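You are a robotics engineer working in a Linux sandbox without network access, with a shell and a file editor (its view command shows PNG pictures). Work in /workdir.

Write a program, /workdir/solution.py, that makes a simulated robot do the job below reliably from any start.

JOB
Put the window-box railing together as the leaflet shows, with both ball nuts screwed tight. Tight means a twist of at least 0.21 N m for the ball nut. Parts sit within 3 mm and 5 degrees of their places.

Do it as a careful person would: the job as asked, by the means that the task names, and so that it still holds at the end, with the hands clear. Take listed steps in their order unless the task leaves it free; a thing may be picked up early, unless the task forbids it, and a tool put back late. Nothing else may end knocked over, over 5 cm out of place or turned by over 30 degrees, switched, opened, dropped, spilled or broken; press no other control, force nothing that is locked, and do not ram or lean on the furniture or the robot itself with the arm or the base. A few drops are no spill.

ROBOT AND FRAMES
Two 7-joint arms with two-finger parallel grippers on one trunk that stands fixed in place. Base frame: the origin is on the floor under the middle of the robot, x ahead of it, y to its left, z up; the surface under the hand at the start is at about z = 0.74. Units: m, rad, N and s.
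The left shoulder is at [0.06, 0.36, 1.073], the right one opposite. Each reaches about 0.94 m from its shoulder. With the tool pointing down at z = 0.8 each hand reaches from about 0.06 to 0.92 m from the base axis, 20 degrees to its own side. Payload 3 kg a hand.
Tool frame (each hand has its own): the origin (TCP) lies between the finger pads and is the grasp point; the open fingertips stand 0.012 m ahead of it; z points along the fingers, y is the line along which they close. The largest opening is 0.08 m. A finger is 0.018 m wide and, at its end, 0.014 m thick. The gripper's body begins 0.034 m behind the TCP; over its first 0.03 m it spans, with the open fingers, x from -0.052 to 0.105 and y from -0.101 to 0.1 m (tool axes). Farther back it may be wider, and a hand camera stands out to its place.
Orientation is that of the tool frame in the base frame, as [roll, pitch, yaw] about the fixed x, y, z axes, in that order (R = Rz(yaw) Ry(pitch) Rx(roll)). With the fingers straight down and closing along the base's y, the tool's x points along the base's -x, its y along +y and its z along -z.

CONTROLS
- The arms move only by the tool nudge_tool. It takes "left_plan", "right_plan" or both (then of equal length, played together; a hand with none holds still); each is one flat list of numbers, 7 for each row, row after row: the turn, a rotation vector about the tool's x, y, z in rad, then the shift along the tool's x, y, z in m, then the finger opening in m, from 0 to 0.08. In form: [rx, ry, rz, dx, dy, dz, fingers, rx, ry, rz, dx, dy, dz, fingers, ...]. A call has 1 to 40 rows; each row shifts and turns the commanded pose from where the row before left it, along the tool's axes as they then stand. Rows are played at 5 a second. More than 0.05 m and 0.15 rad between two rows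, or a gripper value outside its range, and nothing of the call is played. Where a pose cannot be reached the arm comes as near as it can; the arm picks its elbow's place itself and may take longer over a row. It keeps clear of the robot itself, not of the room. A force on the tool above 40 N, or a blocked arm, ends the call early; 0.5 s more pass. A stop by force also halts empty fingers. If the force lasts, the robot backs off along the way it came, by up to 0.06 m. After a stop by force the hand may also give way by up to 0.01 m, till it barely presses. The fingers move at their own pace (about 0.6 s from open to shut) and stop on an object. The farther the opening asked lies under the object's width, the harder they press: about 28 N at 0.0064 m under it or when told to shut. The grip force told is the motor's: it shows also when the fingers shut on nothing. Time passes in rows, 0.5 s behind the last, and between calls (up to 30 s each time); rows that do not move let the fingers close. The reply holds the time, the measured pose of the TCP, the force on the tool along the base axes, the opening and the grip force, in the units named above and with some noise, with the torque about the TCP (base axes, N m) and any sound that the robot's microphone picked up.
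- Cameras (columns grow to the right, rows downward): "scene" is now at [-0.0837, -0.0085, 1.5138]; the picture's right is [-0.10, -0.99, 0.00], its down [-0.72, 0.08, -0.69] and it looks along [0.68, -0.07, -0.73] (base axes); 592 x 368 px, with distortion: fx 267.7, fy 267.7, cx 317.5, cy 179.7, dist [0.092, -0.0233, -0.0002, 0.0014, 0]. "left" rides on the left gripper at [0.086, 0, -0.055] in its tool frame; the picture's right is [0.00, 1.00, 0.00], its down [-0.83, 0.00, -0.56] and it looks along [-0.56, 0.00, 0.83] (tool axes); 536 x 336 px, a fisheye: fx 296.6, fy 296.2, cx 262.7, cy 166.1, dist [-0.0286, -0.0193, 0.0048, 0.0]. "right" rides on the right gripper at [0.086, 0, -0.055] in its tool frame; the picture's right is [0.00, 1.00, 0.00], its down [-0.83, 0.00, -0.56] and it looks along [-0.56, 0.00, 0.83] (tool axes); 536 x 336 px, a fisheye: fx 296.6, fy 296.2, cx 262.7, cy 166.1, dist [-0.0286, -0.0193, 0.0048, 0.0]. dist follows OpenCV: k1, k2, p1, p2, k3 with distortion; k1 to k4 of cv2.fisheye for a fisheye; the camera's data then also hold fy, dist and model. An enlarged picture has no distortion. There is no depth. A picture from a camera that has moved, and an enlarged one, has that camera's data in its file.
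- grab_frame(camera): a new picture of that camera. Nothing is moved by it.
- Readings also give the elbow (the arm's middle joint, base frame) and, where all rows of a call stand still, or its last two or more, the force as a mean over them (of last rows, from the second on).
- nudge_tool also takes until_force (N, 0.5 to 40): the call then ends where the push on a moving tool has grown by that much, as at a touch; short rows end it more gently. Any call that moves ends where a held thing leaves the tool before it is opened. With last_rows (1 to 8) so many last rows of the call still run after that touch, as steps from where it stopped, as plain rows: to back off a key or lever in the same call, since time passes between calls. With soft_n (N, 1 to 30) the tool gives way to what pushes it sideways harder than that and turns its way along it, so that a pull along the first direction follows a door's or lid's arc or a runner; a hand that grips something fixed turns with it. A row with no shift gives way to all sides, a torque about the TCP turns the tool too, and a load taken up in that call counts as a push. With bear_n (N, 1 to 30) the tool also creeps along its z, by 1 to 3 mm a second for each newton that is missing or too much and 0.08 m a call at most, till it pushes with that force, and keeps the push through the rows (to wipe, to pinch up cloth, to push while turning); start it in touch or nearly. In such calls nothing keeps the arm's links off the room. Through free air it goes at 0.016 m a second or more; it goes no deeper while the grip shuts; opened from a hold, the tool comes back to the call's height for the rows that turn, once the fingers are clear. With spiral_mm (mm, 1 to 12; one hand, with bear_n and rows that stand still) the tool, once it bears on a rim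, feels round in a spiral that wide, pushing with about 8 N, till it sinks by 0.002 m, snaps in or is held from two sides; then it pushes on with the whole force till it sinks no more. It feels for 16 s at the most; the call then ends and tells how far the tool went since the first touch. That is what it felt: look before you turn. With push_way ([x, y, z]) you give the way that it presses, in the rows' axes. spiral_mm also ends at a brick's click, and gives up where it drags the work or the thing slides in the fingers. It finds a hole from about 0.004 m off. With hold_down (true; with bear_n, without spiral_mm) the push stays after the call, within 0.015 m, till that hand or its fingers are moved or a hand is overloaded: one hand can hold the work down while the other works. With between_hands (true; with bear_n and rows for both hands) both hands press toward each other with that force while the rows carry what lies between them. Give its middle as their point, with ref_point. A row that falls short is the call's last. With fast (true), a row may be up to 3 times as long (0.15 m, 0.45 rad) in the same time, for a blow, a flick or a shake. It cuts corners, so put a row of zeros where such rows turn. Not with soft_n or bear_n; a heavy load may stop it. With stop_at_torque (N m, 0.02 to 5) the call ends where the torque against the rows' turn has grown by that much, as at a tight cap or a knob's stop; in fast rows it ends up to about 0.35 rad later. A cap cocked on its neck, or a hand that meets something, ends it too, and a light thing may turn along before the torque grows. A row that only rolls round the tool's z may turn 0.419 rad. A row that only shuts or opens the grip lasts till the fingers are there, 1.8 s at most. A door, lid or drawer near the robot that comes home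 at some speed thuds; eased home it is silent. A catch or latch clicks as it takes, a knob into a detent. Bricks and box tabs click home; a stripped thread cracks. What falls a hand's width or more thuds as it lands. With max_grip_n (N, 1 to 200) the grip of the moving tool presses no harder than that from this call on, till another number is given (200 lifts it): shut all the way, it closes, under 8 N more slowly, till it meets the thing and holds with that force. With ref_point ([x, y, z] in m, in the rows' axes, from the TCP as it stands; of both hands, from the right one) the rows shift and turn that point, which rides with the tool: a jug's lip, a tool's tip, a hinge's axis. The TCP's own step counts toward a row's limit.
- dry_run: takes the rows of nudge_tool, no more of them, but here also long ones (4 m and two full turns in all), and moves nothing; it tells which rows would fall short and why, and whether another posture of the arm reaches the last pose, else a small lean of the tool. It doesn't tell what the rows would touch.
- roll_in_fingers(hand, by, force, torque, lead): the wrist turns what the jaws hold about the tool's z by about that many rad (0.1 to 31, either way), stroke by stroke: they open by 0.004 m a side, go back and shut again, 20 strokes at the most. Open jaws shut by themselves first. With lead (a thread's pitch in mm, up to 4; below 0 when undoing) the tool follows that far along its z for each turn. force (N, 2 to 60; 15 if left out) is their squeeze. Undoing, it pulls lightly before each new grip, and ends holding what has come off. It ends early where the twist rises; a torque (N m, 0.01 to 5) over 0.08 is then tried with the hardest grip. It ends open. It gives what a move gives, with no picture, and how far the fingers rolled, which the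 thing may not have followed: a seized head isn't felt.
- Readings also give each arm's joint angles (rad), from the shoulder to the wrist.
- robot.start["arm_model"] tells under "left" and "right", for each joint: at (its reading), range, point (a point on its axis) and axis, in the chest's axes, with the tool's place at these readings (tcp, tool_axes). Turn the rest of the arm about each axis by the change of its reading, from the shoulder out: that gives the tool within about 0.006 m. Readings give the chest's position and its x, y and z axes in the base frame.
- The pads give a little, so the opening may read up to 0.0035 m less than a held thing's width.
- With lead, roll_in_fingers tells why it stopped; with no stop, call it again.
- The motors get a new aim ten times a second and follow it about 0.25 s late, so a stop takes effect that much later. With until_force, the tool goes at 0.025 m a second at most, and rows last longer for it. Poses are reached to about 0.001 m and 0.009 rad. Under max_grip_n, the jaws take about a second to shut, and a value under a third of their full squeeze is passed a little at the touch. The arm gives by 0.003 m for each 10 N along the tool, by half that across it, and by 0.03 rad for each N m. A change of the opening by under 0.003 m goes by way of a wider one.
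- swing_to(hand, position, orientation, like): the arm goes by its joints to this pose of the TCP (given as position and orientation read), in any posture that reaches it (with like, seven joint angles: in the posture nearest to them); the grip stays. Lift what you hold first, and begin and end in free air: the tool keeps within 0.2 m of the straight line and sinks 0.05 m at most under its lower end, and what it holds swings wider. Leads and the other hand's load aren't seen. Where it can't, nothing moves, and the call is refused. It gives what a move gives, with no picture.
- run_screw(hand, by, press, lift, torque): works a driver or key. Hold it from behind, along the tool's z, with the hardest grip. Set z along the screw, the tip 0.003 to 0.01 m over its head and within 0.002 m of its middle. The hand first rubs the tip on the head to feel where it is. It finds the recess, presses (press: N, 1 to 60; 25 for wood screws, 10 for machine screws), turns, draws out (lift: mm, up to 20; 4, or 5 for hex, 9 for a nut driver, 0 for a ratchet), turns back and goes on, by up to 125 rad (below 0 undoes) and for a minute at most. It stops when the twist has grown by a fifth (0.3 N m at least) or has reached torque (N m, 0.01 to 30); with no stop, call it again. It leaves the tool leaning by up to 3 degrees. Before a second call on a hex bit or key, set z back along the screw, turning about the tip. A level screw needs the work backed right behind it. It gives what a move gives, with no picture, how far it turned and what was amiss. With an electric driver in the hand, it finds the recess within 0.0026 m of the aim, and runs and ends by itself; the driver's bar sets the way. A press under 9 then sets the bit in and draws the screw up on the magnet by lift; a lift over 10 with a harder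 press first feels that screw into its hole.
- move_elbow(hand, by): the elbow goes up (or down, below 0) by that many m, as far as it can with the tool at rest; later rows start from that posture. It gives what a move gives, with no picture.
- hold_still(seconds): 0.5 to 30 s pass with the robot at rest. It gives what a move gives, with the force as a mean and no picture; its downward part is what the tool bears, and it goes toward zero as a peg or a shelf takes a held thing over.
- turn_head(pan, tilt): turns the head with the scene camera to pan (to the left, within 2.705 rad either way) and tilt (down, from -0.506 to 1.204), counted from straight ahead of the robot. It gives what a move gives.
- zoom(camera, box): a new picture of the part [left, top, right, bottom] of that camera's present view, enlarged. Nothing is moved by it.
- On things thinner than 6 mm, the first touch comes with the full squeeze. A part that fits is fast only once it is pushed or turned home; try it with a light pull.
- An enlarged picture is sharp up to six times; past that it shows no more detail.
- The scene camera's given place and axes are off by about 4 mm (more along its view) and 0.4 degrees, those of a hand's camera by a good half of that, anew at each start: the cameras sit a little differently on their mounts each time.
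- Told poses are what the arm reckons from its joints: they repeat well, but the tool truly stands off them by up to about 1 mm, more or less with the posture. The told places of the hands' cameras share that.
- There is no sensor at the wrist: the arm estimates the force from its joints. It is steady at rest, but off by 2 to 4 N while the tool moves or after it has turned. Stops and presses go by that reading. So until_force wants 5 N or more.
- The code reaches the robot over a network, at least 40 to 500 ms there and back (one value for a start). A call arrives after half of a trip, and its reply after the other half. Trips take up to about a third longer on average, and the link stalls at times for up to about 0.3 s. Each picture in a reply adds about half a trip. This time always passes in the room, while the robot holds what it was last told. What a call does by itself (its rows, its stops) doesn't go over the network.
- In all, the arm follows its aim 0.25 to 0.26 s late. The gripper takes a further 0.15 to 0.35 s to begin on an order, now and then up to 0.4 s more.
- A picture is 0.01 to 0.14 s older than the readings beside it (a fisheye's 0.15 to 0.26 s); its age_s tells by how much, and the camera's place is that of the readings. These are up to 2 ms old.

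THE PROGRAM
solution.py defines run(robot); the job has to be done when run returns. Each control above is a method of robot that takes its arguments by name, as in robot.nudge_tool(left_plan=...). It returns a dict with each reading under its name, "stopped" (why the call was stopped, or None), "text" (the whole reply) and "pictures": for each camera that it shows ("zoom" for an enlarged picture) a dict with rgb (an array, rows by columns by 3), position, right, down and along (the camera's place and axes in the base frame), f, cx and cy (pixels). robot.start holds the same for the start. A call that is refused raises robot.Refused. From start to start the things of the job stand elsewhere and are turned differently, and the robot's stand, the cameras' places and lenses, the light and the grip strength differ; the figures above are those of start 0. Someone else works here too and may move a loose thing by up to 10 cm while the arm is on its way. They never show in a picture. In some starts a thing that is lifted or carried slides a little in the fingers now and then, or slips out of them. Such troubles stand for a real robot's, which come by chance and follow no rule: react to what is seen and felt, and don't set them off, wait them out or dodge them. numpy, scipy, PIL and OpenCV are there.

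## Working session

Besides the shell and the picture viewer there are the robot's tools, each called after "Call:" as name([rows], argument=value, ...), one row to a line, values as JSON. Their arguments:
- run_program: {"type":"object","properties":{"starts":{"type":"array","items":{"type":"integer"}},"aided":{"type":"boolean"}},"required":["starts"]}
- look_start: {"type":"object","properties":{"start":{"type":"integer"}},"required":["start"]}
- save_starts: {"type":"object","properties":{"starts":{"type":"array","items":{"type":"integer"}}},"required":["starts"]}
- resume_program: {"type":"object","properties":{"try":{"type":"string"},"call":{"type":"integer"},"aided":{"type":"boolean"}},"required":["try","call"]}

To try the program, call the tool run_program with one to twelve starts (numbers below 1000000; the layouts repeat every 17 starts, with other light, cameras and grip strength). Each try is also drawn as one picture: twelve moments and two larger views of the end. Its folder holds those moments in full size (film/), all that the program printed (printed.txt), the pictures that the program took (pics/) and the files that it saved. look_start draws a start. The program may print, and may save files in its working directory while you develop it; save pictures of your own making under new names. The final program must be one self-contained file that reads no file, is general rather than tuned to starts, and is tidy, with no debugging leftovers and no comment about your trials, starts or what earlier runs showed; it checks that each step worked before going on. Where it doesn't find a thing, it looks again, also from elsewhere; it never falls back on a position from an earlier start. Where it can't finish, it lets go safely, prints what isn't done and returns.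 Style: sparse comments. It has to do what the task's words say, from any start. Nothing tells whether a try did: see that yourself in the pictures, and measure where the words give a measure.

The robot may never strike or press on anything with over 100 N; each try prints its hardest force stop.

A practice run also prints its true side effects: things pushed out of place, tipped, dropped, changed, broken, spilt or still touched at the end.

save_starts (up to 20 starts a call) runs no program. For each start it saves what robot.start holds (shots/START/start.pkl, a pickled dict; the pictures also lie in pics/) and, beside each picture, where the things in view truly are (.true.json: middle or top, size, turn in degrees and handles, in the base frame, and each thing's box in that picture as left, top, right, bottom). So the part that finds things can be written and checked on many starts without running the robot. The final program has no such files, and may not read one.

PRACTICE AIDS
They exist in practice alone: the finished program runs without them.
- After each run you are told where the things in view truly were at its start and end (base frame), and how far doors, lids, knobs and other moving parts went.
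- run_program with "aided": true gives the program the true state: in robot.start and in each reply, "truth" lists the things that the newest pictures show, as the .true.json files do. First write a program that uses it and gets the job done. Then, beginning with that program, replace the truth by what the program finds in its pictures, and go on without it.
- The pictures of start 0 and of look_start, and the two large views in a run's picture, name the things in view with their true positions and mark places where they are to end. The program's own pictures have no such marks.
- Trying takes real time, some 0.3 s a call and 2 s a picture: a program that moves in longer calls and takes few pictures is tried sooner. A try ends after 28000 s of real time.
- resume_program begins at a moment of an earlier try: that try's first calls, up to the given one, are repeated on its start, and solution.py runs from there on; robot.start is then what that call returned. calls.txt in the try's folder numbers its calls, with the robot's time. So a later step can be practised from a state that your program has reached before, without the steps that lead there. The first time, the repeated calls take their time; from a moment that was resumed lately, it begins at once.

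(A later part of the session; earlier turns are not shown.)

```bash
cd /workdir && wc -l src/*.py dbg.py && cat src/a_geom.py src/b_parts.py dbg.py && free -m
```

```text
  136 src/a_geom.py
   88 src/b_parts.py
  329 src/c_view.py
  183 src/d_arm.py
  285 src/e_plan.py
  600 src/f_job.py
  111 dbg.py
 1732 total
"""Assembles the window-box railing: post collars, pickets, picket collars, top rail, ball nuts, finials."""
import itertools
from collections import namedtuple

import cv2
import numpy as np
from scipy.spatial import ConvexHull
from scipy.spatial.transform import Rotation

TABLE = 0.74
X, Y, Z = np.eye(3)
norm = np.linalg.norm


# ---------------------------------------------------------------- poses (4 x 4 matrices)

def frame(p=(0, 0, 0), rot=(0, 0, 0)):
    T = np.eye(4)
    T[:3, :3] = cv2.Rodrigues(np.array(rot, float))[0] if np.ndim(rot) == 1 else rot
    T[:3, 3] = p
    return T


def inv(T):
    return frame(-T[:3, :3].T @ T[:3, 3], T[:3, :3].T)


def apply(T, P):
    return np.asarray(P) @ T[:3, :3].T + T[:3, 3]


def rotvec(R):
    return Rotation.from_matrix(R[:3, :3]).as_rotvec()


def upright(x, y, yaw=0.0, z=TABLE):
    return frame((x, y, z), Z * yaw)


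def shifted(T, d):
    return frame(d) @ T


def yaw_of(T):
    return np.arctan2(T[1, 0], T[0, 0])


def wrap(a, period=2 * np.pi):
    return (a + period / 2) % period - period / 2


def between(A, B, t):
    return frame(A[:3, 3] + t * (B[:3, 3] - A[:3, 3]), A[:3, :3] @ frame(rot=t * rotvec(inv(A) @ B))[:3, :3])


# ---------------------------------------------------------------- shapes

def square(half, z, corner=0.0, at=(0, 0)):
    a, b = np.broadcast_to(half, 2)
    if corner:
        quarter = [(a, b - corner), (a - corner, b), (corner - a, b), (-a, b - corner)]
    else:
        quarter = [(a, b), (-a, b)]
    return [(at[0] + s * x, at[1] + s * y, z) for s in (1, -1) for x, y in quarter]


def circle(r, z, at=(0, 0), n=24):
    return [(at[0] + r * np.cos(t), at[1] + r * np.sin(t), z) for t in np.arange(n) * 2 * np.pi / n]


def turned(profile, at=(0, 0)):
    return sum((circle(r, z, at) for r, z in profile), [])


def bar(half, z0, z1, corner=0.0, at=(0, 0)):
    return square(half, z0, corner, at) + square(half, z1, corner, at)


class Shape:
    """Convex solids, whose outlines show in a picture, and closed lines on their faces."""

    def __init__(self, solids, marks=(), spacing=0.006):
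        self.planes, ends, faces, dots, count = [], [], [], [], 0
        for points in solids:
            hull = ConvexHull(points)
            for corners in hull.points[hull.simplices]:
                n = int(2 * norm(np.ptp(corners, axis=0)) / spacing) + 1
                i, j = np.triu_indices(n + 1)
                dots.append(np.c_[i, j - i, n - j] @ corners / n)
            self.planes.append(np.unique(hull.equations.round(7), axis=0))
            for i, neighbours in enumerate(hull.neighbors):
                for j in neighbours:
                    if j > i and hull.equations[i, :3] @ hull.equations[j, :3] < 0.99995:
                        ends.append(count + np.intersect1d(hull.simplices[i], hull.simplices[j]))
                        faces.append(hull.equations[[i, j]])
            count += len(points)
        for points in marks:
            for i in range(len(points)):
                ends.append([count + i, count + (i + 1) % len(points)])
                faces.append([[0, 0, 0, 1], [0, 0, 0, -1]])
            count += len(points)
        self.solids = [np.array(s) for s in solids]
        self.corners = np.vstack(list(solids) + list(marks))
        self.ends, self.faces = np.array(ends), np.array(faces)
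        self.size = norm(np.ptp(self.corners, axis=0))
        self.bounds = np.array([[self.corners.min(0), self.corners.max(0)]])
        dots = np.vstack([self.corners] + dots)
        self.dots = dots[np.unique((dots / (spacing, spacing, spacing / 3)).round(), axis=0, return_index=True)[1]]

    def holds(self, P):
        return np.any([(P @ planes[:, :3].T + planes[:, 3]).max(-1) <= 0 for planes in self.planes], axis=0)

    def hides(self, eye, P):
        hidden = np.zeros(len(P), bool)
        ray = P - eye
        reach = 1 - 3e-4 / norm(ray, axis=1)
        for planes in self.planes:
            outside = planes[:, :3] @ eye + planes[:, 3] + 5e-5
            rate = ray @ planes[:, :3].T + 1e-12
            t = -outside / rate
            enter, leave = np.where(rate < 0, t, 0).max(1), np.where(rate > 0, t, 9).min(1)
            hidden |= enter < np.minimum(leave, reach)
        return hidden

    def outline(self, eye, step):
        """Edge numbers, fractions along them and points of the lines that show from eye."""
        front = self.faces @ np.append(eye, 1) > 0
        edges = np.flatnonzero(front[:, 0] != front[:, 1])
        a, b = self.corners[self.ends[edges].T]
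        along = np.cumsum(norm(b - a, axis=1))
        marks = np.arange(step / 2, along[-1], step)
        k = np.searchsorted(along, marks)
        t = 1 - (along[k] - marks) / norm(b - a, axis=1)[k]
        P = a[k] + t[:, None] * (b - a)[k]
        shown = ~self.hides(eye, P)
        return edges[k][shown], t[shown], P[shown]


# ---------------------------------------------------------------- the kit, each part standing on z = 0

HOLES = [0.056 * k for k in range(-2, 3)]
POSTS = [-0.175, 0.175]
TUBE_TOP, POST_TOP, STUD_TOP, HOLE_FLOOR = 0.0455, 0.1755, 0.205, 0.009
PICKET_LENGTH, RAIL_HEIGHT = 0.205, 0.014
PICKET_TOP, RAIL_TOP = HOLE_FLOOR + PICKET_LENGTH, POST_TOP + RAIL_HEIGHT
SLOTS, SLOT_FLOOR = [0.052 * k for k in range(-2, 3)], 0.006


def collar_shape(half, wall, top, height, hole):
    return Shape([bar(half, 0, wall, 0.0014) + square(top, height, 0.0014)], [square(hole, height, 0.0004)])


def base_shape():
    solids = [[(x, y, z + 0.0255) for y in (-0.1995, 0.1995) for x, z, _ in square((0.0195, 0.02), 0, 0.0014)]]
    for y in POSTS:
        solids += [bar((0.06, 0.0198), 0, 0.0053, at=(0, y)),
                   bar(0.0125, TUBE_TOP, POST_TOP - 0.0025, 0.0012, (0, y)) + square(0.01, POST_TOP, 0.0006, (0, y)),
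                   turned([(0.004, POST_TOP), (0.004, STUD_TOP - 0.001), (0.003, STUD_TOP)], (0, y))]
    return Shape(solids, [square(0.0062, TUBE_TOP, at=(0, y)) for y in HOLES])


SHAPES = {
    'base': base_shape(),
    'rack': Shape([bar((0.1325, 0.0403), 0, 0.04)]),
    'leaflet': Shape([[(x, y, z) for y in (-0.21, 0.21) for x, z in ((0, 0), (0.155, 0.257), (0.16, 0))]], spacing=0.02),
    'picket': Shape([bar(0.0027, 0, PICKET_LENGTH, 0.0002) + bar(0.006, 0.007, PICKET_LENGTH - 0.007, 0.0003)]),
    'rail': Shape([bar((0.0147, 0.195), 0, RAIL_HEIGHT - 0.001, 0.001) + square((0.0137, 0.194), RAIL_HEIGHT, 0.0005)],
                  [square(0.0067, RAIL_HEIGHT, at=(0, y)) for y in HOLES]
                  + [circle(0.0046, RAIL_HEIGHT, (0, y)) for y in POSTS]),
    'post collar': collar_shape(0.0194, 0.0114, 0.0158, 0.0187, 0.013),
    'picket collar': collar_shape(0.013, 0.0102, 0.0095, 0.0168, 0.0065),
    'finial': Shape([bar(0.011, 0, 0.026, 0.0009) + square(0.0065, 0.03, 0.0009),
                     turned([(0.005, 0.031), (0.0102, 0.0358), (0.011, 0.0412), (0.0073, 0.05), (0.0023, 0.0555)])],
                    [square(0.011, 0.026, 0.0009)]),
    'ball nut': Shape([turned([(0.0118, 0), (0.0118, 0.008)]),
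                       turned([(0.01, 0.009), (0.0159, 0.016), (0.0159, 0.0254), (0.0131, 0.0313), (0.0103, 0.0347),
                               (0.005, 0.0372)])]),
}


# places: along the base; seat: height of the part's foot when home; entry: height at which it meets the work;
# depth: how far it is pushed on from above; hold: height of the pads on the part; turns: in how many ways it fits;
# rests: the tilts at which it may lie on the table; rights: a tilt from which it falls upright.
Kind = namedtuple('Kind', 'places seat entry depth hold width turns rests rights')
LYING, FLAT = (0, np.pi / 2), (0, np.pi / 2, 2.05, np.pi)
KIT = {
    'post collar': Kind(POSTS, TUBE_TOP, STUD_TOP, 0.0425, 0.006, 0.0388, 4, FLAT, 0.6),
    'picket': Kind(HOLES, HOLE_FLOOR, TUBE_TOP, TUBE_TOP - HOLE_FLOOR, PICKET_LENGTH - 0.019, 0.012, 4, LYING[1:], 0),
    'picket collar': Kind(HOLES, TUBE_TOP, PICKET_TOP, 0.0425, 0.006, 0.026, 4, FLAT, 0.6),
    'rail': Kind([0.0], POST_TOP, PICKET_TOP, PICKET_TOP - POST_TOP, 0.0135, 0.03, 2, (0,), 0),
    'ball nut': Kind(POSTS, RAIL_TOP, STUD_TOP, 0.008, 0.02, 0.032, 8, (0, 1.35), 0.15),
    'finial': Kind(HOLES, RAIL_TOP, PICKET_TOP, PICKET_TOP - RAIL_TOP, 0.022, 0.022, 4, LYING, 0.17),
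}


class Thing:
    def __init__(self, kind, pose):
        self.kind, self.shape, self.pose = kind, SHAPES[kind], pose

    @property
    def corners(self):
        return apply(self.pose, self.shape.corners)

    @property
    def middle(self):
        return apply(self.pose, self.shape.bounds[0].mean(0))

    @property
    def tilt(self):
        return np.arccos(np.clip(self.pose[2, 2], -1, 1))

    @property
    def fallen(self):
        return self.tilt > 0.5

    def spun(self, angle):
        """The pose turned about the vertical through the middle."""
        return frame(self.middle, Z * angle) @ frame(-self.middle) @ self.pose


def resting(kind, tilt):
    """The pose of a part that is tilted about its x axis and lies centred on z = 0."""
    thing = Thing(kind, frame(rot=X * tilt))
    return shifted(thing.pose, -np.r_[thing.middle[:2], thing.corners[:, 2].min()])

# ======== development only
import pickle as _pk, time as _tm, base64 as _b64, traceback as _tb, zlib as _zl
np.set_printoptions(suppress=True, linewidth=200)
_log = open('log.txt', 'w'); _S = dict(n=0, calls=0, t=0, views=[], truth=None)
def LOG(*a): print(*a, file=_log, flush=True)
def _p(T): return np.round(np.r_[T[:3, 3] * 1000, rotvec(T) * 1000], 1).tolist()
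class _Robot:
    def __init__(s, r): s._r = r; s.start = r.start; s.Refused = r.Refused
    def __getattr__(s, name):
        f = getattr(s._r, name)
        def g(**k):
            _S['calls'] += 1
            try: rep = f(**k)
            except s.Refused as e: LOG(f"  #{_S['calls']} {name} REFUSED {e}"); raise
            if rep.get('truth'): _S['truth'] = rep['truth']
            if name in ('zoom', 'hold_still', 'turn_head'): return rep
            h = k.get('hand') or ('left' if 'left_plan' in k else 'right'); _S['t'] = rep['time_s']
            skip = ('time_s', 'left_', 'right_', 'chest', 'head pan', 'left joints', 'right joints')
            extra = [l for l in rep['text'].split('\n') if not l.startswith(skip)]
            rows = len(k.get(h + '_plan', [])) // 7; opts = {a: b for a, b in k.items() if not a.endswith('_plan') and a not in ('hand', 'position', 'orientation', 'like')}
            LOG(f"  #{_S['calls']} {rep['time_s']} {name[:5]} {h[0]} {rows or ''} {opts or ''} p{rep[h + '_position']} w{rep[h + '_width']} F{rep[h + '_wrist_force']} M{rep[h + '_wrist_torque']} q{np.round(rep[h + '_joint angles'], 1)[2:].tolist()}", extra or '')
            if rep['stopped']: LOG('     STOPPED', rep['stopped'])
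            return rep
        return g
def _flush():
    for v in _S['views']:
        if v.dirty:
            im = (255 * (v.rgb / 255.) ** 0.7).astype(np.uint8)
            for uv in v.drawn:
                for u in uv: cv2.circle(im, tuple((u * 16).astype(int).tolist()), 10, (255, 0, 0), -1, cv2.LINE_AA, 4)
            cv2.imwrite(v.name + '.jpg', im[..., ::-1]); v.dirty = False
    _S['views'] = _S['views'][-30:]
_look = Arm.look
def _dbg_look(self, points, margin=0.01):
    _flush(); v = _look(self, points, margin); _S['n'] += 1
    if _S['truth']:
        c = np.mean(np.atleast_2d(points), axis=0); tt = _S['truth']; tt = tt['things'] if isinstance(tt, dict) else tt
        if 'survey' not in __import__('sys')._getframe(1).f_code.co_name: LOG('     truth', [(t['name'], t['centre'], t['yaw'], t['tilt']) for t in tt if norm((np.array(t['centre']) - c)[:2]) < 0.03 and (t['name'] != 'picket' or len(tt) < 4 or 1)])
    import sys; v.name = f"v{_S['n']:03d}_{sys._getframe(1).f_code.co_name}"; v.drawn = []; v.dirty = True; _S['views'].append(v)
    _pk.dump(dict(png=cv2.imencode('.png', v.rgb)[1], f=v.f, cx=v.centre[0] + 0.5, cy=v.centre[1] + 0.5, position=v.told[:3, 3], right=v.told[:3, 0], down=v.told[:3, 1], along=v.told[:3, 2],
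                  tool=v.tool, pose=self.pose, mount=self.mount, width=self.width, hand=self.name, q=self.joints, grip=self.grip, held=self.held and self.held.kind,
                  things=[(t.kind, t.pose) for t in _S['job'].things()], truth=_S['truth']), open(v.name + '.pkl', 'wb'))
    return v
Arm.look = _dbg_look
_refine = refine
def refine(views, shape, T, spread, reach=0.002, axes=np.eye(4)):
    U, s = _refine(views, shape, T, spread, reach, axes)
    import sys; who = sys._getframe(1).f_code.co_name; who = who if who[0] != '<' else sys._getframe(2).f_code.co_name
    if len(views) <= 2 and all(hasattr(v, 'name') and 'survey' not in v.name for v in views):
        kind = [k for k in SHAPES if SHAPES[k] is shape][0]
        for v in views: v.drawn.append(v.lines(shape, U, 5 / v.scale(apply(U, shape.corners)))[1]); v.dirty = True
        LOG(f'     fit {views[0].name} {who} {kind} d{_p(inv(axes) @ inv(T) @ U @ axes)} s {s:.2f}' + (f' like {likeness(views, Thing(kind, U)):.2f}' if kind in KIT else '') + f' cl {clarity(views[0], Thing(kind, U)):.2f}')
    return U, s
def _th(t): return f'{t.kind} {np.round(t.middle, 4)} yaw {np.degrees(yaw_of(t.pose)):.0f} tilt {np.degrees(t.tilt):.0f}'
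def _trace(name):
    f = getattr(Job, name)
    def g(self, *a, **k):
        if name == 'advance': _state(self)
        def mv(x):
            T = x.source @ x.grasp; U = None if x.goal is None else x.goal @ x.grasp
            return f'{_th(x.part)} {x.arm.name} cost {x.cost:.2f} open {x.opening:.3f} hand yaw {np.degrees(yaw_of(T)):.0f} z {T[:3, 2].round(2)}' + ('' if U is None else f' > yaw {np.degrees(yaw_of(U)):.0f} z {U[:3, 2].round(2)} at {np.round(x.goal[:3, 3], 3)}')
        d = [mv(x) if isinstance(x, Move) else _th(x) if isinstance(x, Thing) else x for x in a if isinstance(x, (Move, str, float, Thing))] if name not in ('insert', 'hang', 'set_down', 'put_back') else ''
        LOG(name, *d); t = _tm.process_time(); before = list(self.loose)
        if name in ('carry', 'hang') and a[0].part.fallen: _N.append(f"{name}:{a[0].part.kind}(fallen);")
        try: r = f(self, *a, **k)
        except Trouble as e:
            if name in ('advance', 'survey'):
                LOG('TROUBLE', e); _N.append(f"#{_S['calls']}:{e};"); _T.append(str(e))
                if len(_T) >= 4 and len(set(_T[-4:])) == 1 and 'slipped' not in _T[-1]: raise SystemError('repeats')
            raise
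        if name == 'inspect': LOG('   ->', round(r[0], 2), _th(r[1]), r[1].pose[:3, 2].round(2))
        if name == 'seated': LOG('   ->', r and _th(r))
        if name == 'find_base_again': LOG('  ', _th(self.base))
        if name == 'survey': LOG('  mounts', [_p(a.mount) for a in self.arms])
        if name in ('survey', 'look_round'):
            LOG('  missing', self.missing())
            for th in self.things() if name == 'survey' else [t for t in self.loose if t not in before]: LOG('  ', _th(th))
        return r
    setattr(Job, name, g)
_N = []; _T = []
for _n in ('survey', 'look_round', 'take', 'insert', 'seated', 'set_down', 'advance', 'carry', 'put_back', 'hang', 'inspect', 'screw', 'lower', 'recover', 'find_base_again'): _trace(_n)
def _state(job):
    arms = [{k: v for k, v in a.__dict__.items() if k not in ('robot', 'held')} for a in job.arms]
    for a in arms: a['lens'] = {k: (np.zeros(v.shape, np.uint8) if k == 'rgb' else v) for k, v in a['lens'].items()}
    th = lambda t: t and (t.kind, t.pose)
    rest = {k: v for k, v in job.__dict__.items() if k not in ('robot', 'arms', 'base', 'rack', 'leaflet', 'loose', 'fitted', 'bare', 'survey', 'shore')}
    st = dict(arms=arms, base=th(job.base), rack=th(job.rack), leaflet=th(job.leaflet), loose=[th(t) for t in job.loose], fitted={k: th(t) for k, t in job.fitted.items()}, bare=job.bare > 0.5, calls=_S['calls'], n=_S['n'], rest=rest)
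    open(f"s{_S['calls']:04d}.state", 'wb').write(_zl.compress(_pk.dumps(st))); LOG(f"STATE {_S['calls']}")
def _restore(robot, blob):
    st = _pk.loads(_zl.decompress(blob)); job = Job.__new__(Job); job.robot = robot; job.arms = []; job.grasps, job.doubts, job.table = [], [], np.ones(CELLS, bool); job.__dict__.update(st['rest'])
    for d in st['arms']:
        a = Arm.__new__(Arm); a.__dict__.update(d); a.robot = robot; a.held = a.origin = None; job.arms.append(a)
    th = lambda t: t and Thing(*t)
    job.base, job.rack, job.leaflet = th(st['base']), th(st['rack']), th(st['leaflet']); job.loose = [th(t) for t in st['loose']]
    job.fitted = {k: th(t) for k, t in st['fitted'].items()}; job.bare = st['bare'] * 1.0; _S['calls'], _S['n'] = st['calls'], st['n']
    job.survey = lambda: None; job.shore = cv2.distanceTransform(job.table.astype(np.uint8), cv2.DIST_L2, 3) * CELL
    return job
_init = Job.__init__
def _dbg_init(self, robot):
    if RESUME: self.__dict__.update(_restore(robot, _b64.b64decode(RESUME)).__dict__)
    else: _init(self, robot)
    _S['job'] = self
Job.__init__ = _dbg_init
_run = run
RESUME = None
def run(robot):
    t = _tm.time()
    try: _run(_Robot(robot))
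    except Exception: LOG(_tb.format_exc()); print(_tb.format_exc()[-160:])
    _flush(); print(*_N, f"calls {_S['calls']} pictures {_S['n']} sim {_S['t']} real {_tm.time() - t:.0f} cpu {_tm.process_time():.0f}")
               total        used        free      shared  buff/cache   available
Mem:            3984         341        3639          13         234        3642
Swap:              0           0           0
```

```bash
cd /workdir && cat src/c_view.py
```

```text
# ---------------------------------------------------------------- pictures

class View:
    """An undistorted picture. told is the camera's reported pose, mount the correction to it."""

    def __init__(self, pic, mount=None):
        axes = Rotation.from_matrix(np.array([pic['right'], pic['down'], pic['along']]).T).as_matrix()
        self.told = frame(pic['position'], axes)
        self.pose = self.told if mount is None else self.told @ mount
        self.f, self.centre = pic['f'], np.array([pic['cx'], pic['cy']]) - 0.5
        self.rgb, self.hand, self.blockers, self.fields = pic['rgb'], [], [], {}
        r, g, b = np.log(cv2.GaussianBlur(self.rgb.astype(np.float32), (0, 0), 0.7) + 12).transpose(2, 0, 1)
        self.features = np.dstack([(r + g + b) / 3, 1.5 * (r - b), 1.5 * (g - (r + b) / 2)])

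    def project(self, P, pose=None):
        q = apply(inv(self.pose if pose is None else pose), P)
        return self.centre + self.f * q[..., :2] / np.maximum(q[..., 2:], 1e-3)

    def inside(self, uv, margin=3):
        return ((uv > margin) & (uv < np.array(self.rgb.shape[1::-1]) - 1 - margin)).all(-1)

    def shows(self, thing):
        """The share of the thing that lies in the picture and behind nothing known."""
        P = apply(thing.pose, thing.shape.dots[::len(thing.shape.dots) // 60])
        seen = self.inside(self.project(P))
        for other, pose in self.blockers:
            seen &= ~other.hides(apply(inv(pose), self.pose[:3, 3]), apply(inv(pose), P))
        return seen.mean()

    def on_plane(self, uv, z):
        d = np.c_[(np.atleast_2d(uv) - self.centre) / self.f, np.ones(len(np.atleast_2d(uv)))] @ self.pose[:3, :3].T
        return self.pose[:3, 3] + d * (z - self.pose[2, 3]) / d[:, 2:]

    def lines(self, shape, T, step):
        """Points on the shape's visible lines, with their pixels and the lines' normals there."""
        eye = self.pose[:3, 3]
        edge, t, P = shape.outline(apply(inv(T), eye), step)
        uv = self.project(apply(T, P))
        keep = self.inside(uv)
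        for other, pose in self.blockers:
            keep &= ~other.hides(apply(inv(pose), eye), apply(inv(pose) @ T, P))
        a, b = shape.corners[shape.ends[edge].T]
        way = (b - a) / norm(b - a, axis=1, keepdims=True)
        d = self.project(apply(T, P + 1e-4 * way)) - uv
        length = norm(d, axis=1)
        keep &= length > 0.3 * np.median(length) if len(P) else keep
        self.picked = edge[keep], t[keep]
        return P[keep], uv[keep], (d[:, ::-1] * (1, -1) / (length[:, None] + 1e-9))[keep]

    def scale(self, P):
        """Pixels per metre at the points."""
        return self.f / max(np.mean(apply(inv(self.pose), P)[..., 2]), 0.02)

    def edges_near(self, uv, normal, reach):
        """Offset and strength of the best edge across each line point."""
        reach = int(np.ceil(reach)) + 2
        s = np.arange(-reach, reach + 1)
        profile = 0
        for t in (-3, -1.5, 0, 1.5, 3):
            at = (uv[:, None] + s[None, :, None] * normal[:, None] + t * (normal[:, ::-1] * (1, -1))[:, None])
            profile = profile + cv2.remap(self.features, at.astype(np.float32), None, cv2.INTER_LINEAR,
                                          borderMode=cv2.BORDER_REPLICATE) / 5
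        slope = norm(profile[:, 2:] - profile[:, :-2], axis=2) / 2
        left, mid, right = slope[:, :-2], slope[:, 1:-1], slope[:, 2:]
        peak = (mid >= left) & (mid > right)
        k = np.argmax(peak * np.sqrt(mid) * np.exp(-0.5 * (s[2:-2] / reach) ** 2), axis=1)
        rows = np.arange(len(k))
        left, mid, right, peak = left[rows, k], mid[rows, k], right[rows, k], peak[rows, k]
        return s[2:-2][k] + peak * (right - left) / (2 * np.maximum(2 * mid - left - right, 1e-6)), mid * peak

    def match(self, shape, T, offsets, grain):
        """How well the shape's lines lie on edges with its pose T moved by each offset; grain is their spacing."""
        P, _, normal = self.lines(shape, T, max(1.5 * grain, shape.size / 40))
        if len(P) < 8:
            return np.zeros(len(offsets))
        k = min(1.0, 0.8 ** round(np.log(1.3 / (grain * self.scale(apply(T, P)))) / np.log(0.8)))
        if k not in self.fields:
            small = cv2.resize(self.features, None, fx=k, fy=k, interpolation=cv2.INTER_AREA)
            gx, gy = (cv2.Sobel(cv2.GaussianBlur(small, (0, 0), 0.6), -1, i, 1 - i, scale=1 / 8) for i in (1, 0))
            xx, yy, xy = (gx * gx).sum(2), (gy * gy).sum(2), (gx * gy).sum(2)
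            self.fields[k] = np.dstack([xx - yy, 2 * xy]) / np.sqrt((xx + yy) * (xx + yy + 0.08 ** 2) + 1e-12)[..., None]
        uv = self.project(apply(T, P) + offsets[:, None])
        seen = cv2.remap(self.fields[k], ((uv + 0.5) * k - 0.5).astype(np.float32), None, cv2.INTER_LINEAR)
        twice = np.c_[normal[:, 0] ** 2 - normal[:, 1] ** 2, 2 * normal[:, 0] * normal[:, 1]]
        return (seen * twice).sum(2).mean(1)

    def silhouette(self, things, grow=0):
        mask = np.zeros(self.rgb.shape[:2], np.uint8)
        for shape, T in things:
            for solid in shape.solids:
                if apply(inv(self.pose) @ T, solid)[:, 2].min() > 0.02:
                    cv2.fillConvexPoly(mask, cv2.convexHull(self.project(apply(T, solid)).round().astype(np.int32)), 1)
        return cv2.dilate(mask, np.ones((2 * grow + 1,) * 2, np.uint8)) > 0

    def colours(self, table_points):
        """How much each pixel looks like each material, judged against the table's colour."""
        uv = self.project(table_points)
        u, v = uv[self.inside(uv)].astype(int).T
        free = ~self.silhouette(self.hand)[v, u]
        table = np.median(self.features[v[free], u[free]] if free.sum() > 20 else self.features.reshape(-1, 3), axis=0)
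        light, red, green = (self.features - table).transpose(2, 0, 1)

        def over(value, soft):
            return np.clip(0.5 + value / soft, 0, 1)

        return {'iron': over(-red - 0.22, 0.15) * over(-light - 0.3, 0.25),
                'brass': over(red - 0.4, 0.3) * over(green - 0.13, 0.1),
                'wood': over(red - 0.22, 0.2) * over(0.13 - green, 0.1),
                'zinc': over(-red - 0.25, 0.15) * over(light + 0.7, 0.25),
                'table': over(0.3 - abs(light), 0.1) * over(0.2 - np.hypot(red, green), 0.08),
                'paper': over(light - 0.12, 0.15) * over(-red - 0.08, 0.1) * over(red + 0.42, 0.1)}


def search(views, shape, starts, span, grain, axes=(X, Y)):
    """The best match among the start poses, each moved over a grid."""
    steps = np.arange(-round(span / grain), round(span / grain) + 1) * grain
    offsets = np.array(list(itertools.product(steps, repeat=len(axes)))) @ np.array(axes)
    scores = np.array([np.mean([v.match(shape, T, offsets, grain) for v in views], axis=0) for T in starts])
    i, j = np.unravel_index(np.argmax(scores), scores.shape)
    return shifted(starts[i], offsets[j])


def fit(views, shape, pose_of, spread, reach=0.002):
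    """Adjusts x, from zero, till the lines of the shape at pose_of(x, view) lie on the pictures' edges.

    Gives x and the share of the lines that the pictures bear out."""
    spread = np.array(spread, float)
    x, support = np.zeros(len(spread)), 0.0
    for reach in np.geomspace(reach, 0.0005, 4):
        found = []
        for view in views:
            T = pose_of(x, view)
            P, uv, normal = view.lines(shape, T, min(shape.size / 50, 0.002))
            if len(P) >= 8:
                pixels = max(reach * view.scale(apply(T, P)), 2)
                offset, strength = view.edges_near(uv, normal, pixels)
                found.append((view, P, uv + offset[:, None] * normal, normal, pixels / 3, strength))
        if not found:
            return x, 0.0
        strength = np.concatenate([f[5] for f in found])

        def misses(x):
            return np.concatenate([((v.project(apply(pose_of(x, v), P)) - uv) * n).sum(1) / s
                                   for v, P, uv, n, s, _ in found])

        J = np.array([misses(x + d) - misses(x) for d in np.diag(spread * 1e-2)]).T / 1e-2
        for _ in range(5):
            r = misses(x)
            w = 0.5 * strength ** 2 / (strength ** 2 + 0.02 ** 2) / (1 + r ** 2) ** 2
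            x -= spread * np.linalg.solve(J.T @ (w[:, None] * J) + np.eye(len(x)), J.T @ (w * r) + x / spread)
        support = np.mean((np.abs(misses(x)) < 1.5) & (strength > 0.012))
    return x, support


def refine(views, shape, T, spread, reach=0.002, axes=np.eye(4)):
    """Fits the pose T; spread is how far it may be off along and round the axes, which are given in its frame."""
    def pose_of(x, _=None):
        return T @ axes @ frame(x[:3], x[3:]) @ inv(axes)

    x, support = fit(views, shape, pose_of, np.maximum(spread, 1e-7), reach)
    return pose_of(x), support


def calibrate(views, base):
    """The camera's place on its mount and the base's pose, from pictures of the base taken from many sides."""
    mount = np.eye(4)
    for reach in (0.008, 0.004, 0.002, 0.001):
        x, support = fit(views, SHAPES['base'],
                         lambda x, v: v.pose @ inv(v.pose @ frame(x[:3], x[3:6])) @ base @ frame((*x[6:8], 0), Z * x[8]),
                         [0.002] * 3 + [0.004] * 3 + [0.005, 0.005, 0.02], reach)
        mount, base = mount @ frame(x[:3], x[3:6]), base @ frame((*x[6:8], 0), Z * x[8])
        for view in views:
            view.pose = view.told @ mount
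    return mount, base, support


# ---------------------------------------------------------------- finding things on the table

CELL, CORNER, CELLS = 0.002, np.array([0.2, -0.85]), (450, 850)
LOOKS = {'base': ('iron', (0.04, 0.1, 0.16)), 'rack': ('wood', (0.01, 0.035)), 'rail': ('iron', (0.012,)),
         'post collar': ('iron', (0.005, 0.012)), 'picket collar': ('iron', (0.005, 0.012)), 'picket': ('zinc', ()),
         'finial': ('brass', (0.005, 0.02, 0.04)), 'ball nut': ('brass', (0.02,))}


def table_grid(centre, half):
    return np.array([(centre[0] + x, centre[1] + y, TABLE) for x in np.arange(-half[0], half[0], 0.02)
                     for y in np.arange(-half[1], half[1], 0.02)])


def layer(views, material, z):
    """The material's share in all pictures of each cell of the level plane at height z."""
    total, count = np.zeros(CELLS, np.float32), np.zeros(CELLS, np.float32)
    cells = np.array([[0, CELL, CORNER[0]], [CELL, 0, CORNER[1]], [0, 0, TABLE + z], [0, 0, 1]])
    for view in views:
        lens = np.array([[view.f, 0, view.centre[0]], [0, view.f, view.centre[1]], [0, 0, 1]])
        seen = np.dstack([view.materials[material] * view.free, view.free]).astype(np.float32)
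        flat = cv2.warpPerspective(seen, lens @ inv(view.pose)[:3] @ cells, CELLS[::-1],
                                   flags=cv2.INTER_LINEAR | cv2.WARP_INVERSE_MAP)
        total, count = total + flat[..., 0], count + flat[..., 1]
    return total / np.maximum(count, 0.5)


def candidates(views, kind, rest, yaws, number, area):
    """Poses where the kind's cross sections are filled with its material and their surroundings are not."""
    shape, (material, heights) = SHAPES[kind], LOOKS[kind]
    if rest[2, 2] < 0.9:
        heights = [Thing(kind, rest).middle[2]]
    layers = [layer(views, material, z) * area for z in heights]
    half = int(np.abs(apply(rest, shape.corners)[:, :2]).max() * 1.3 / CELL) + 8
    grid = np.mgrid[-half:half + 1, -half:half + 1].transpose(1, 2, 0) * CELL
    kernels = []
    for z in heights:
        inner = shape.holds(apply(inv(rest), np.dstack([grid, np.full(grid.shape[:2], z)])))
        far = cv2.distanceTransform((~inner).astype(np.uint8), cv2.DIST_L2, 3)
        ring = (far > 2) & (far < 7)
        kernels.append((inner / inner.sum() - 0.8 * ring / ring.sum()).astype(np.float32) / len(heights))
    turns = [cv2.getRotationMatrix2D((half, half), np.degrees(yaw), 1) for yaw in yaws]
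    scores = [sum(cv2.filter2D(filled, -1, cv2.warpAffine(k, turn, k.shape)) for filled, k in zip(layers, kernels))
              for turn in turns]
    best, which, poses = np.max(scores, axis=0), np.argmax(scores, axis=0), []
    while len(poses) < number and best.max() > 0.2:
        i, j = np.unravel_index(np.argmax(best), CELLS)
        poses.append(upright(*(CORNER + CELL * np.array([i, j])), yaws[which[i, j]]) @ rest)
        cv2.circle(best, (int(j), int(i)), 12, 0, -1)
    return poses


def prepare(views, table_points, known):
    for view in views:
        view.materials = view.colours(table_points)
        view.blockers = view.hand + [(thing.shape, thing.pose) for thing in known]
        view.free = ~(view.silhouette(view.hand, 8) | view.silhouette(view.blockers, 3))


def table_cells(bare, centre):
    """The cells within the table's edges: the stretch, ahead and across, that is mostly bare wood."""
    i, j = ((centre - CORNER) / CELL).astype(int)
    inside = np.zeros(CELLS, bool)
    rows = np.flatnonzero(bare[:i - 50, j - 250:j + 250].mean(1) < 0.25)
    front = rows[-1] + 1 if len(rows) else 0
    edges = np.flatnonzero(np.r_[True, bare[front + 5:front + 200, 1:-1].max(0) < 0.5, True]
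                           | (bare[front + 5:front + 200].mean(0) < 0.6) & (abs(np.arange(CELLS[1]) - j) > 265))
    inside[front:, edges[edges < j].max():edges[edges > j].min()] = True
    return inside


def settle(views, thing, span, grain, turns):
    """The pose of a thing on the table, looked for within the span and among the turns, and its support."""
    found = Thing(thing.kind, search(views, thing.shape, [thing.spun(a) for a in turns], span, grain))
    level = inv(found.pose) @ frame(found.middle)
    return refine(views, thing.shape, found.pose, (0.005, 0.005, 0, 0, 0, 0.1), 1.5 * grain, level)


def settle_picket(views, picket):
    """The same for a fallen picket, which may rest on something with either end."""
    level = upright(*picket.middle[:2], yaw_of(picket.pose))
    starts = [level @ frame(rot=Z * turn) @ resting('picket', np.pi / 2 + slope)
              for turn in np.arange(-0.06, 0.061, 0.02) for slope in (-0.5, -0.35, -0.22, -0.1, 0, 0.1, 0.22, 0.35, 0.5)]
    T = search(views, picket.shape, starts, 0.036, 0.003)
    T = search(views, picket.shape, [T], 0.04, 0.0015, [T[:3, 2]])
    return refine(views, picket.shape, T, (0.004, 0.004, 0.004, 0.04, 0.04, 0), 0.004, frame(Z * PICKET_LENGTH / 2))


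def likeness(views, thing):
    """How much of the thing's outline is filled with its material, and how little of the margin round it."""
    inner, outer = [], []
    for view in views:
        body = view.silhouette([(thing.shape, thing.pose)])
        gap = int(0.002 * view.scale(thing.middle)) + 2
        near, far = (view.silhouette([(thing.shape, thing.pose)], n * gap) for n in (1, 2))
        material = view.materials[LOOKS[thing.kind][0]]
        inner.append(material[body & view.free if (body & view.free).sum() > 0.2 * body.sum() else body])
        outer.append(material[far & ~near & view.free])
    inner, outer = np.concatenate(inner), np.concatenate(outer)
    return inner.sum() / max(len(inner), 1) - outer.sum() / max(len(outer), 1)


def clarity(view, thing):
    """How well the picture's edges run along the thing's lines: about 0 by chance, 0.6 or more where it is there."""
    return view.match(thing.shape, thing.pose, np.zeros((1, 3)), 0.0005)[0]


def identify(views, thing):
    """Tries each way that a small part may lie; gives the best score and the part lying so."""
    found = []
    for tilt in KIT[thing.kind].rests:
        other = Thing(thing.kind, upright(*thing.middle[:2]) @ resting(thing.kind, tilt))
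        other.pose, support = settle(views, other, 0.012, 0.0015, np.arange(0, 6.28 if 0 < tilt < np.pi else 1.57, 0.13))
        found.append((support * min(1, likeness(views, other) / 0.4), other))
    return max(found, key=lambda f: f[0])


def turns_to_try(thing):
    if thing.shape.size > 0.1:
        return np.arange(-0.06, 0.061, 0.02)
    return [0] if thing.kind == 'ball nut' and not thing.fallen else np.arange(-0.8, 0.79, 0.16)


def find(views, kind, number, area=True, tilt=0.0):
    """Things of the kind that the pictures may show at this tilt, each with a score up to 1."""
    large = SHAPES[kind].size > 0.1
    yaws = np.arange(-1.57, 1.57, 0.06) if large else np.arange(0, 6.28 if 0 < tilt < np.pi else 1.57, 0.2)
    found = []
    for T in candidates(views, kind, resting(kind, tilt), yaws, number, area):
        thing = Thing(kind, T)
        showing = [v for v in views if v.shows(thing) > (0.25 if large else 0.6)]
        if showing:
            if kind == 'picket':
                thing.pose, support = settle_picket(showing, thing)
            else:
                thing.pose, support = settle(showing, thing, *((0.021, 0.003) if large else (0.005, 0.001)), turns_to_try(thing))
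            found.append((support * min(1, likeness(showing, thing) / 0.55), thing))
    return sorted(found, key=lambda f: -f[0])


def find_leaflet(view):
    paper = cv2.morphologyEx((view.materials['paper'] > 0.5).astype(np.uint8), cv2.MORPH_CLOSE, np.ones((7, 7)))
    best = None, 0
    for contour in cv2.findContours(cv2.morphologyEx(paper, cv2.MORPH_OPEN, np.ones((9, 9))), 0, 2)[0]:
        ends = view.on_plane(cv2.approxPolyDP(cv2.convexHull(contour), 4, True)[:, 0], TABLE)
        for a, b in zip(ends, np.roll(ends, 1, axis=0)):
            if 0.2 < norm(a - b) < 0.5 and abs(a[0] - b[0]) < abs(a[1] - b[1]) and 0.4 < a[0] < 1.2:
                T = upright(*((a + b) / 2)[:2], wrap(np.arctan2(a[0] - b[0], b[1] - a[1]), np.pi))
                T = search([view], SHAPES['leaflet'], [T], 0.1, 0.008)
                found = settle([view], Thing('leaflet', T), 0.016, 0.004, (-0.06, -0.03, 0, 0.03, 0.06))
                best = max(best, found, key=lambda f: f[1])
    return best
```

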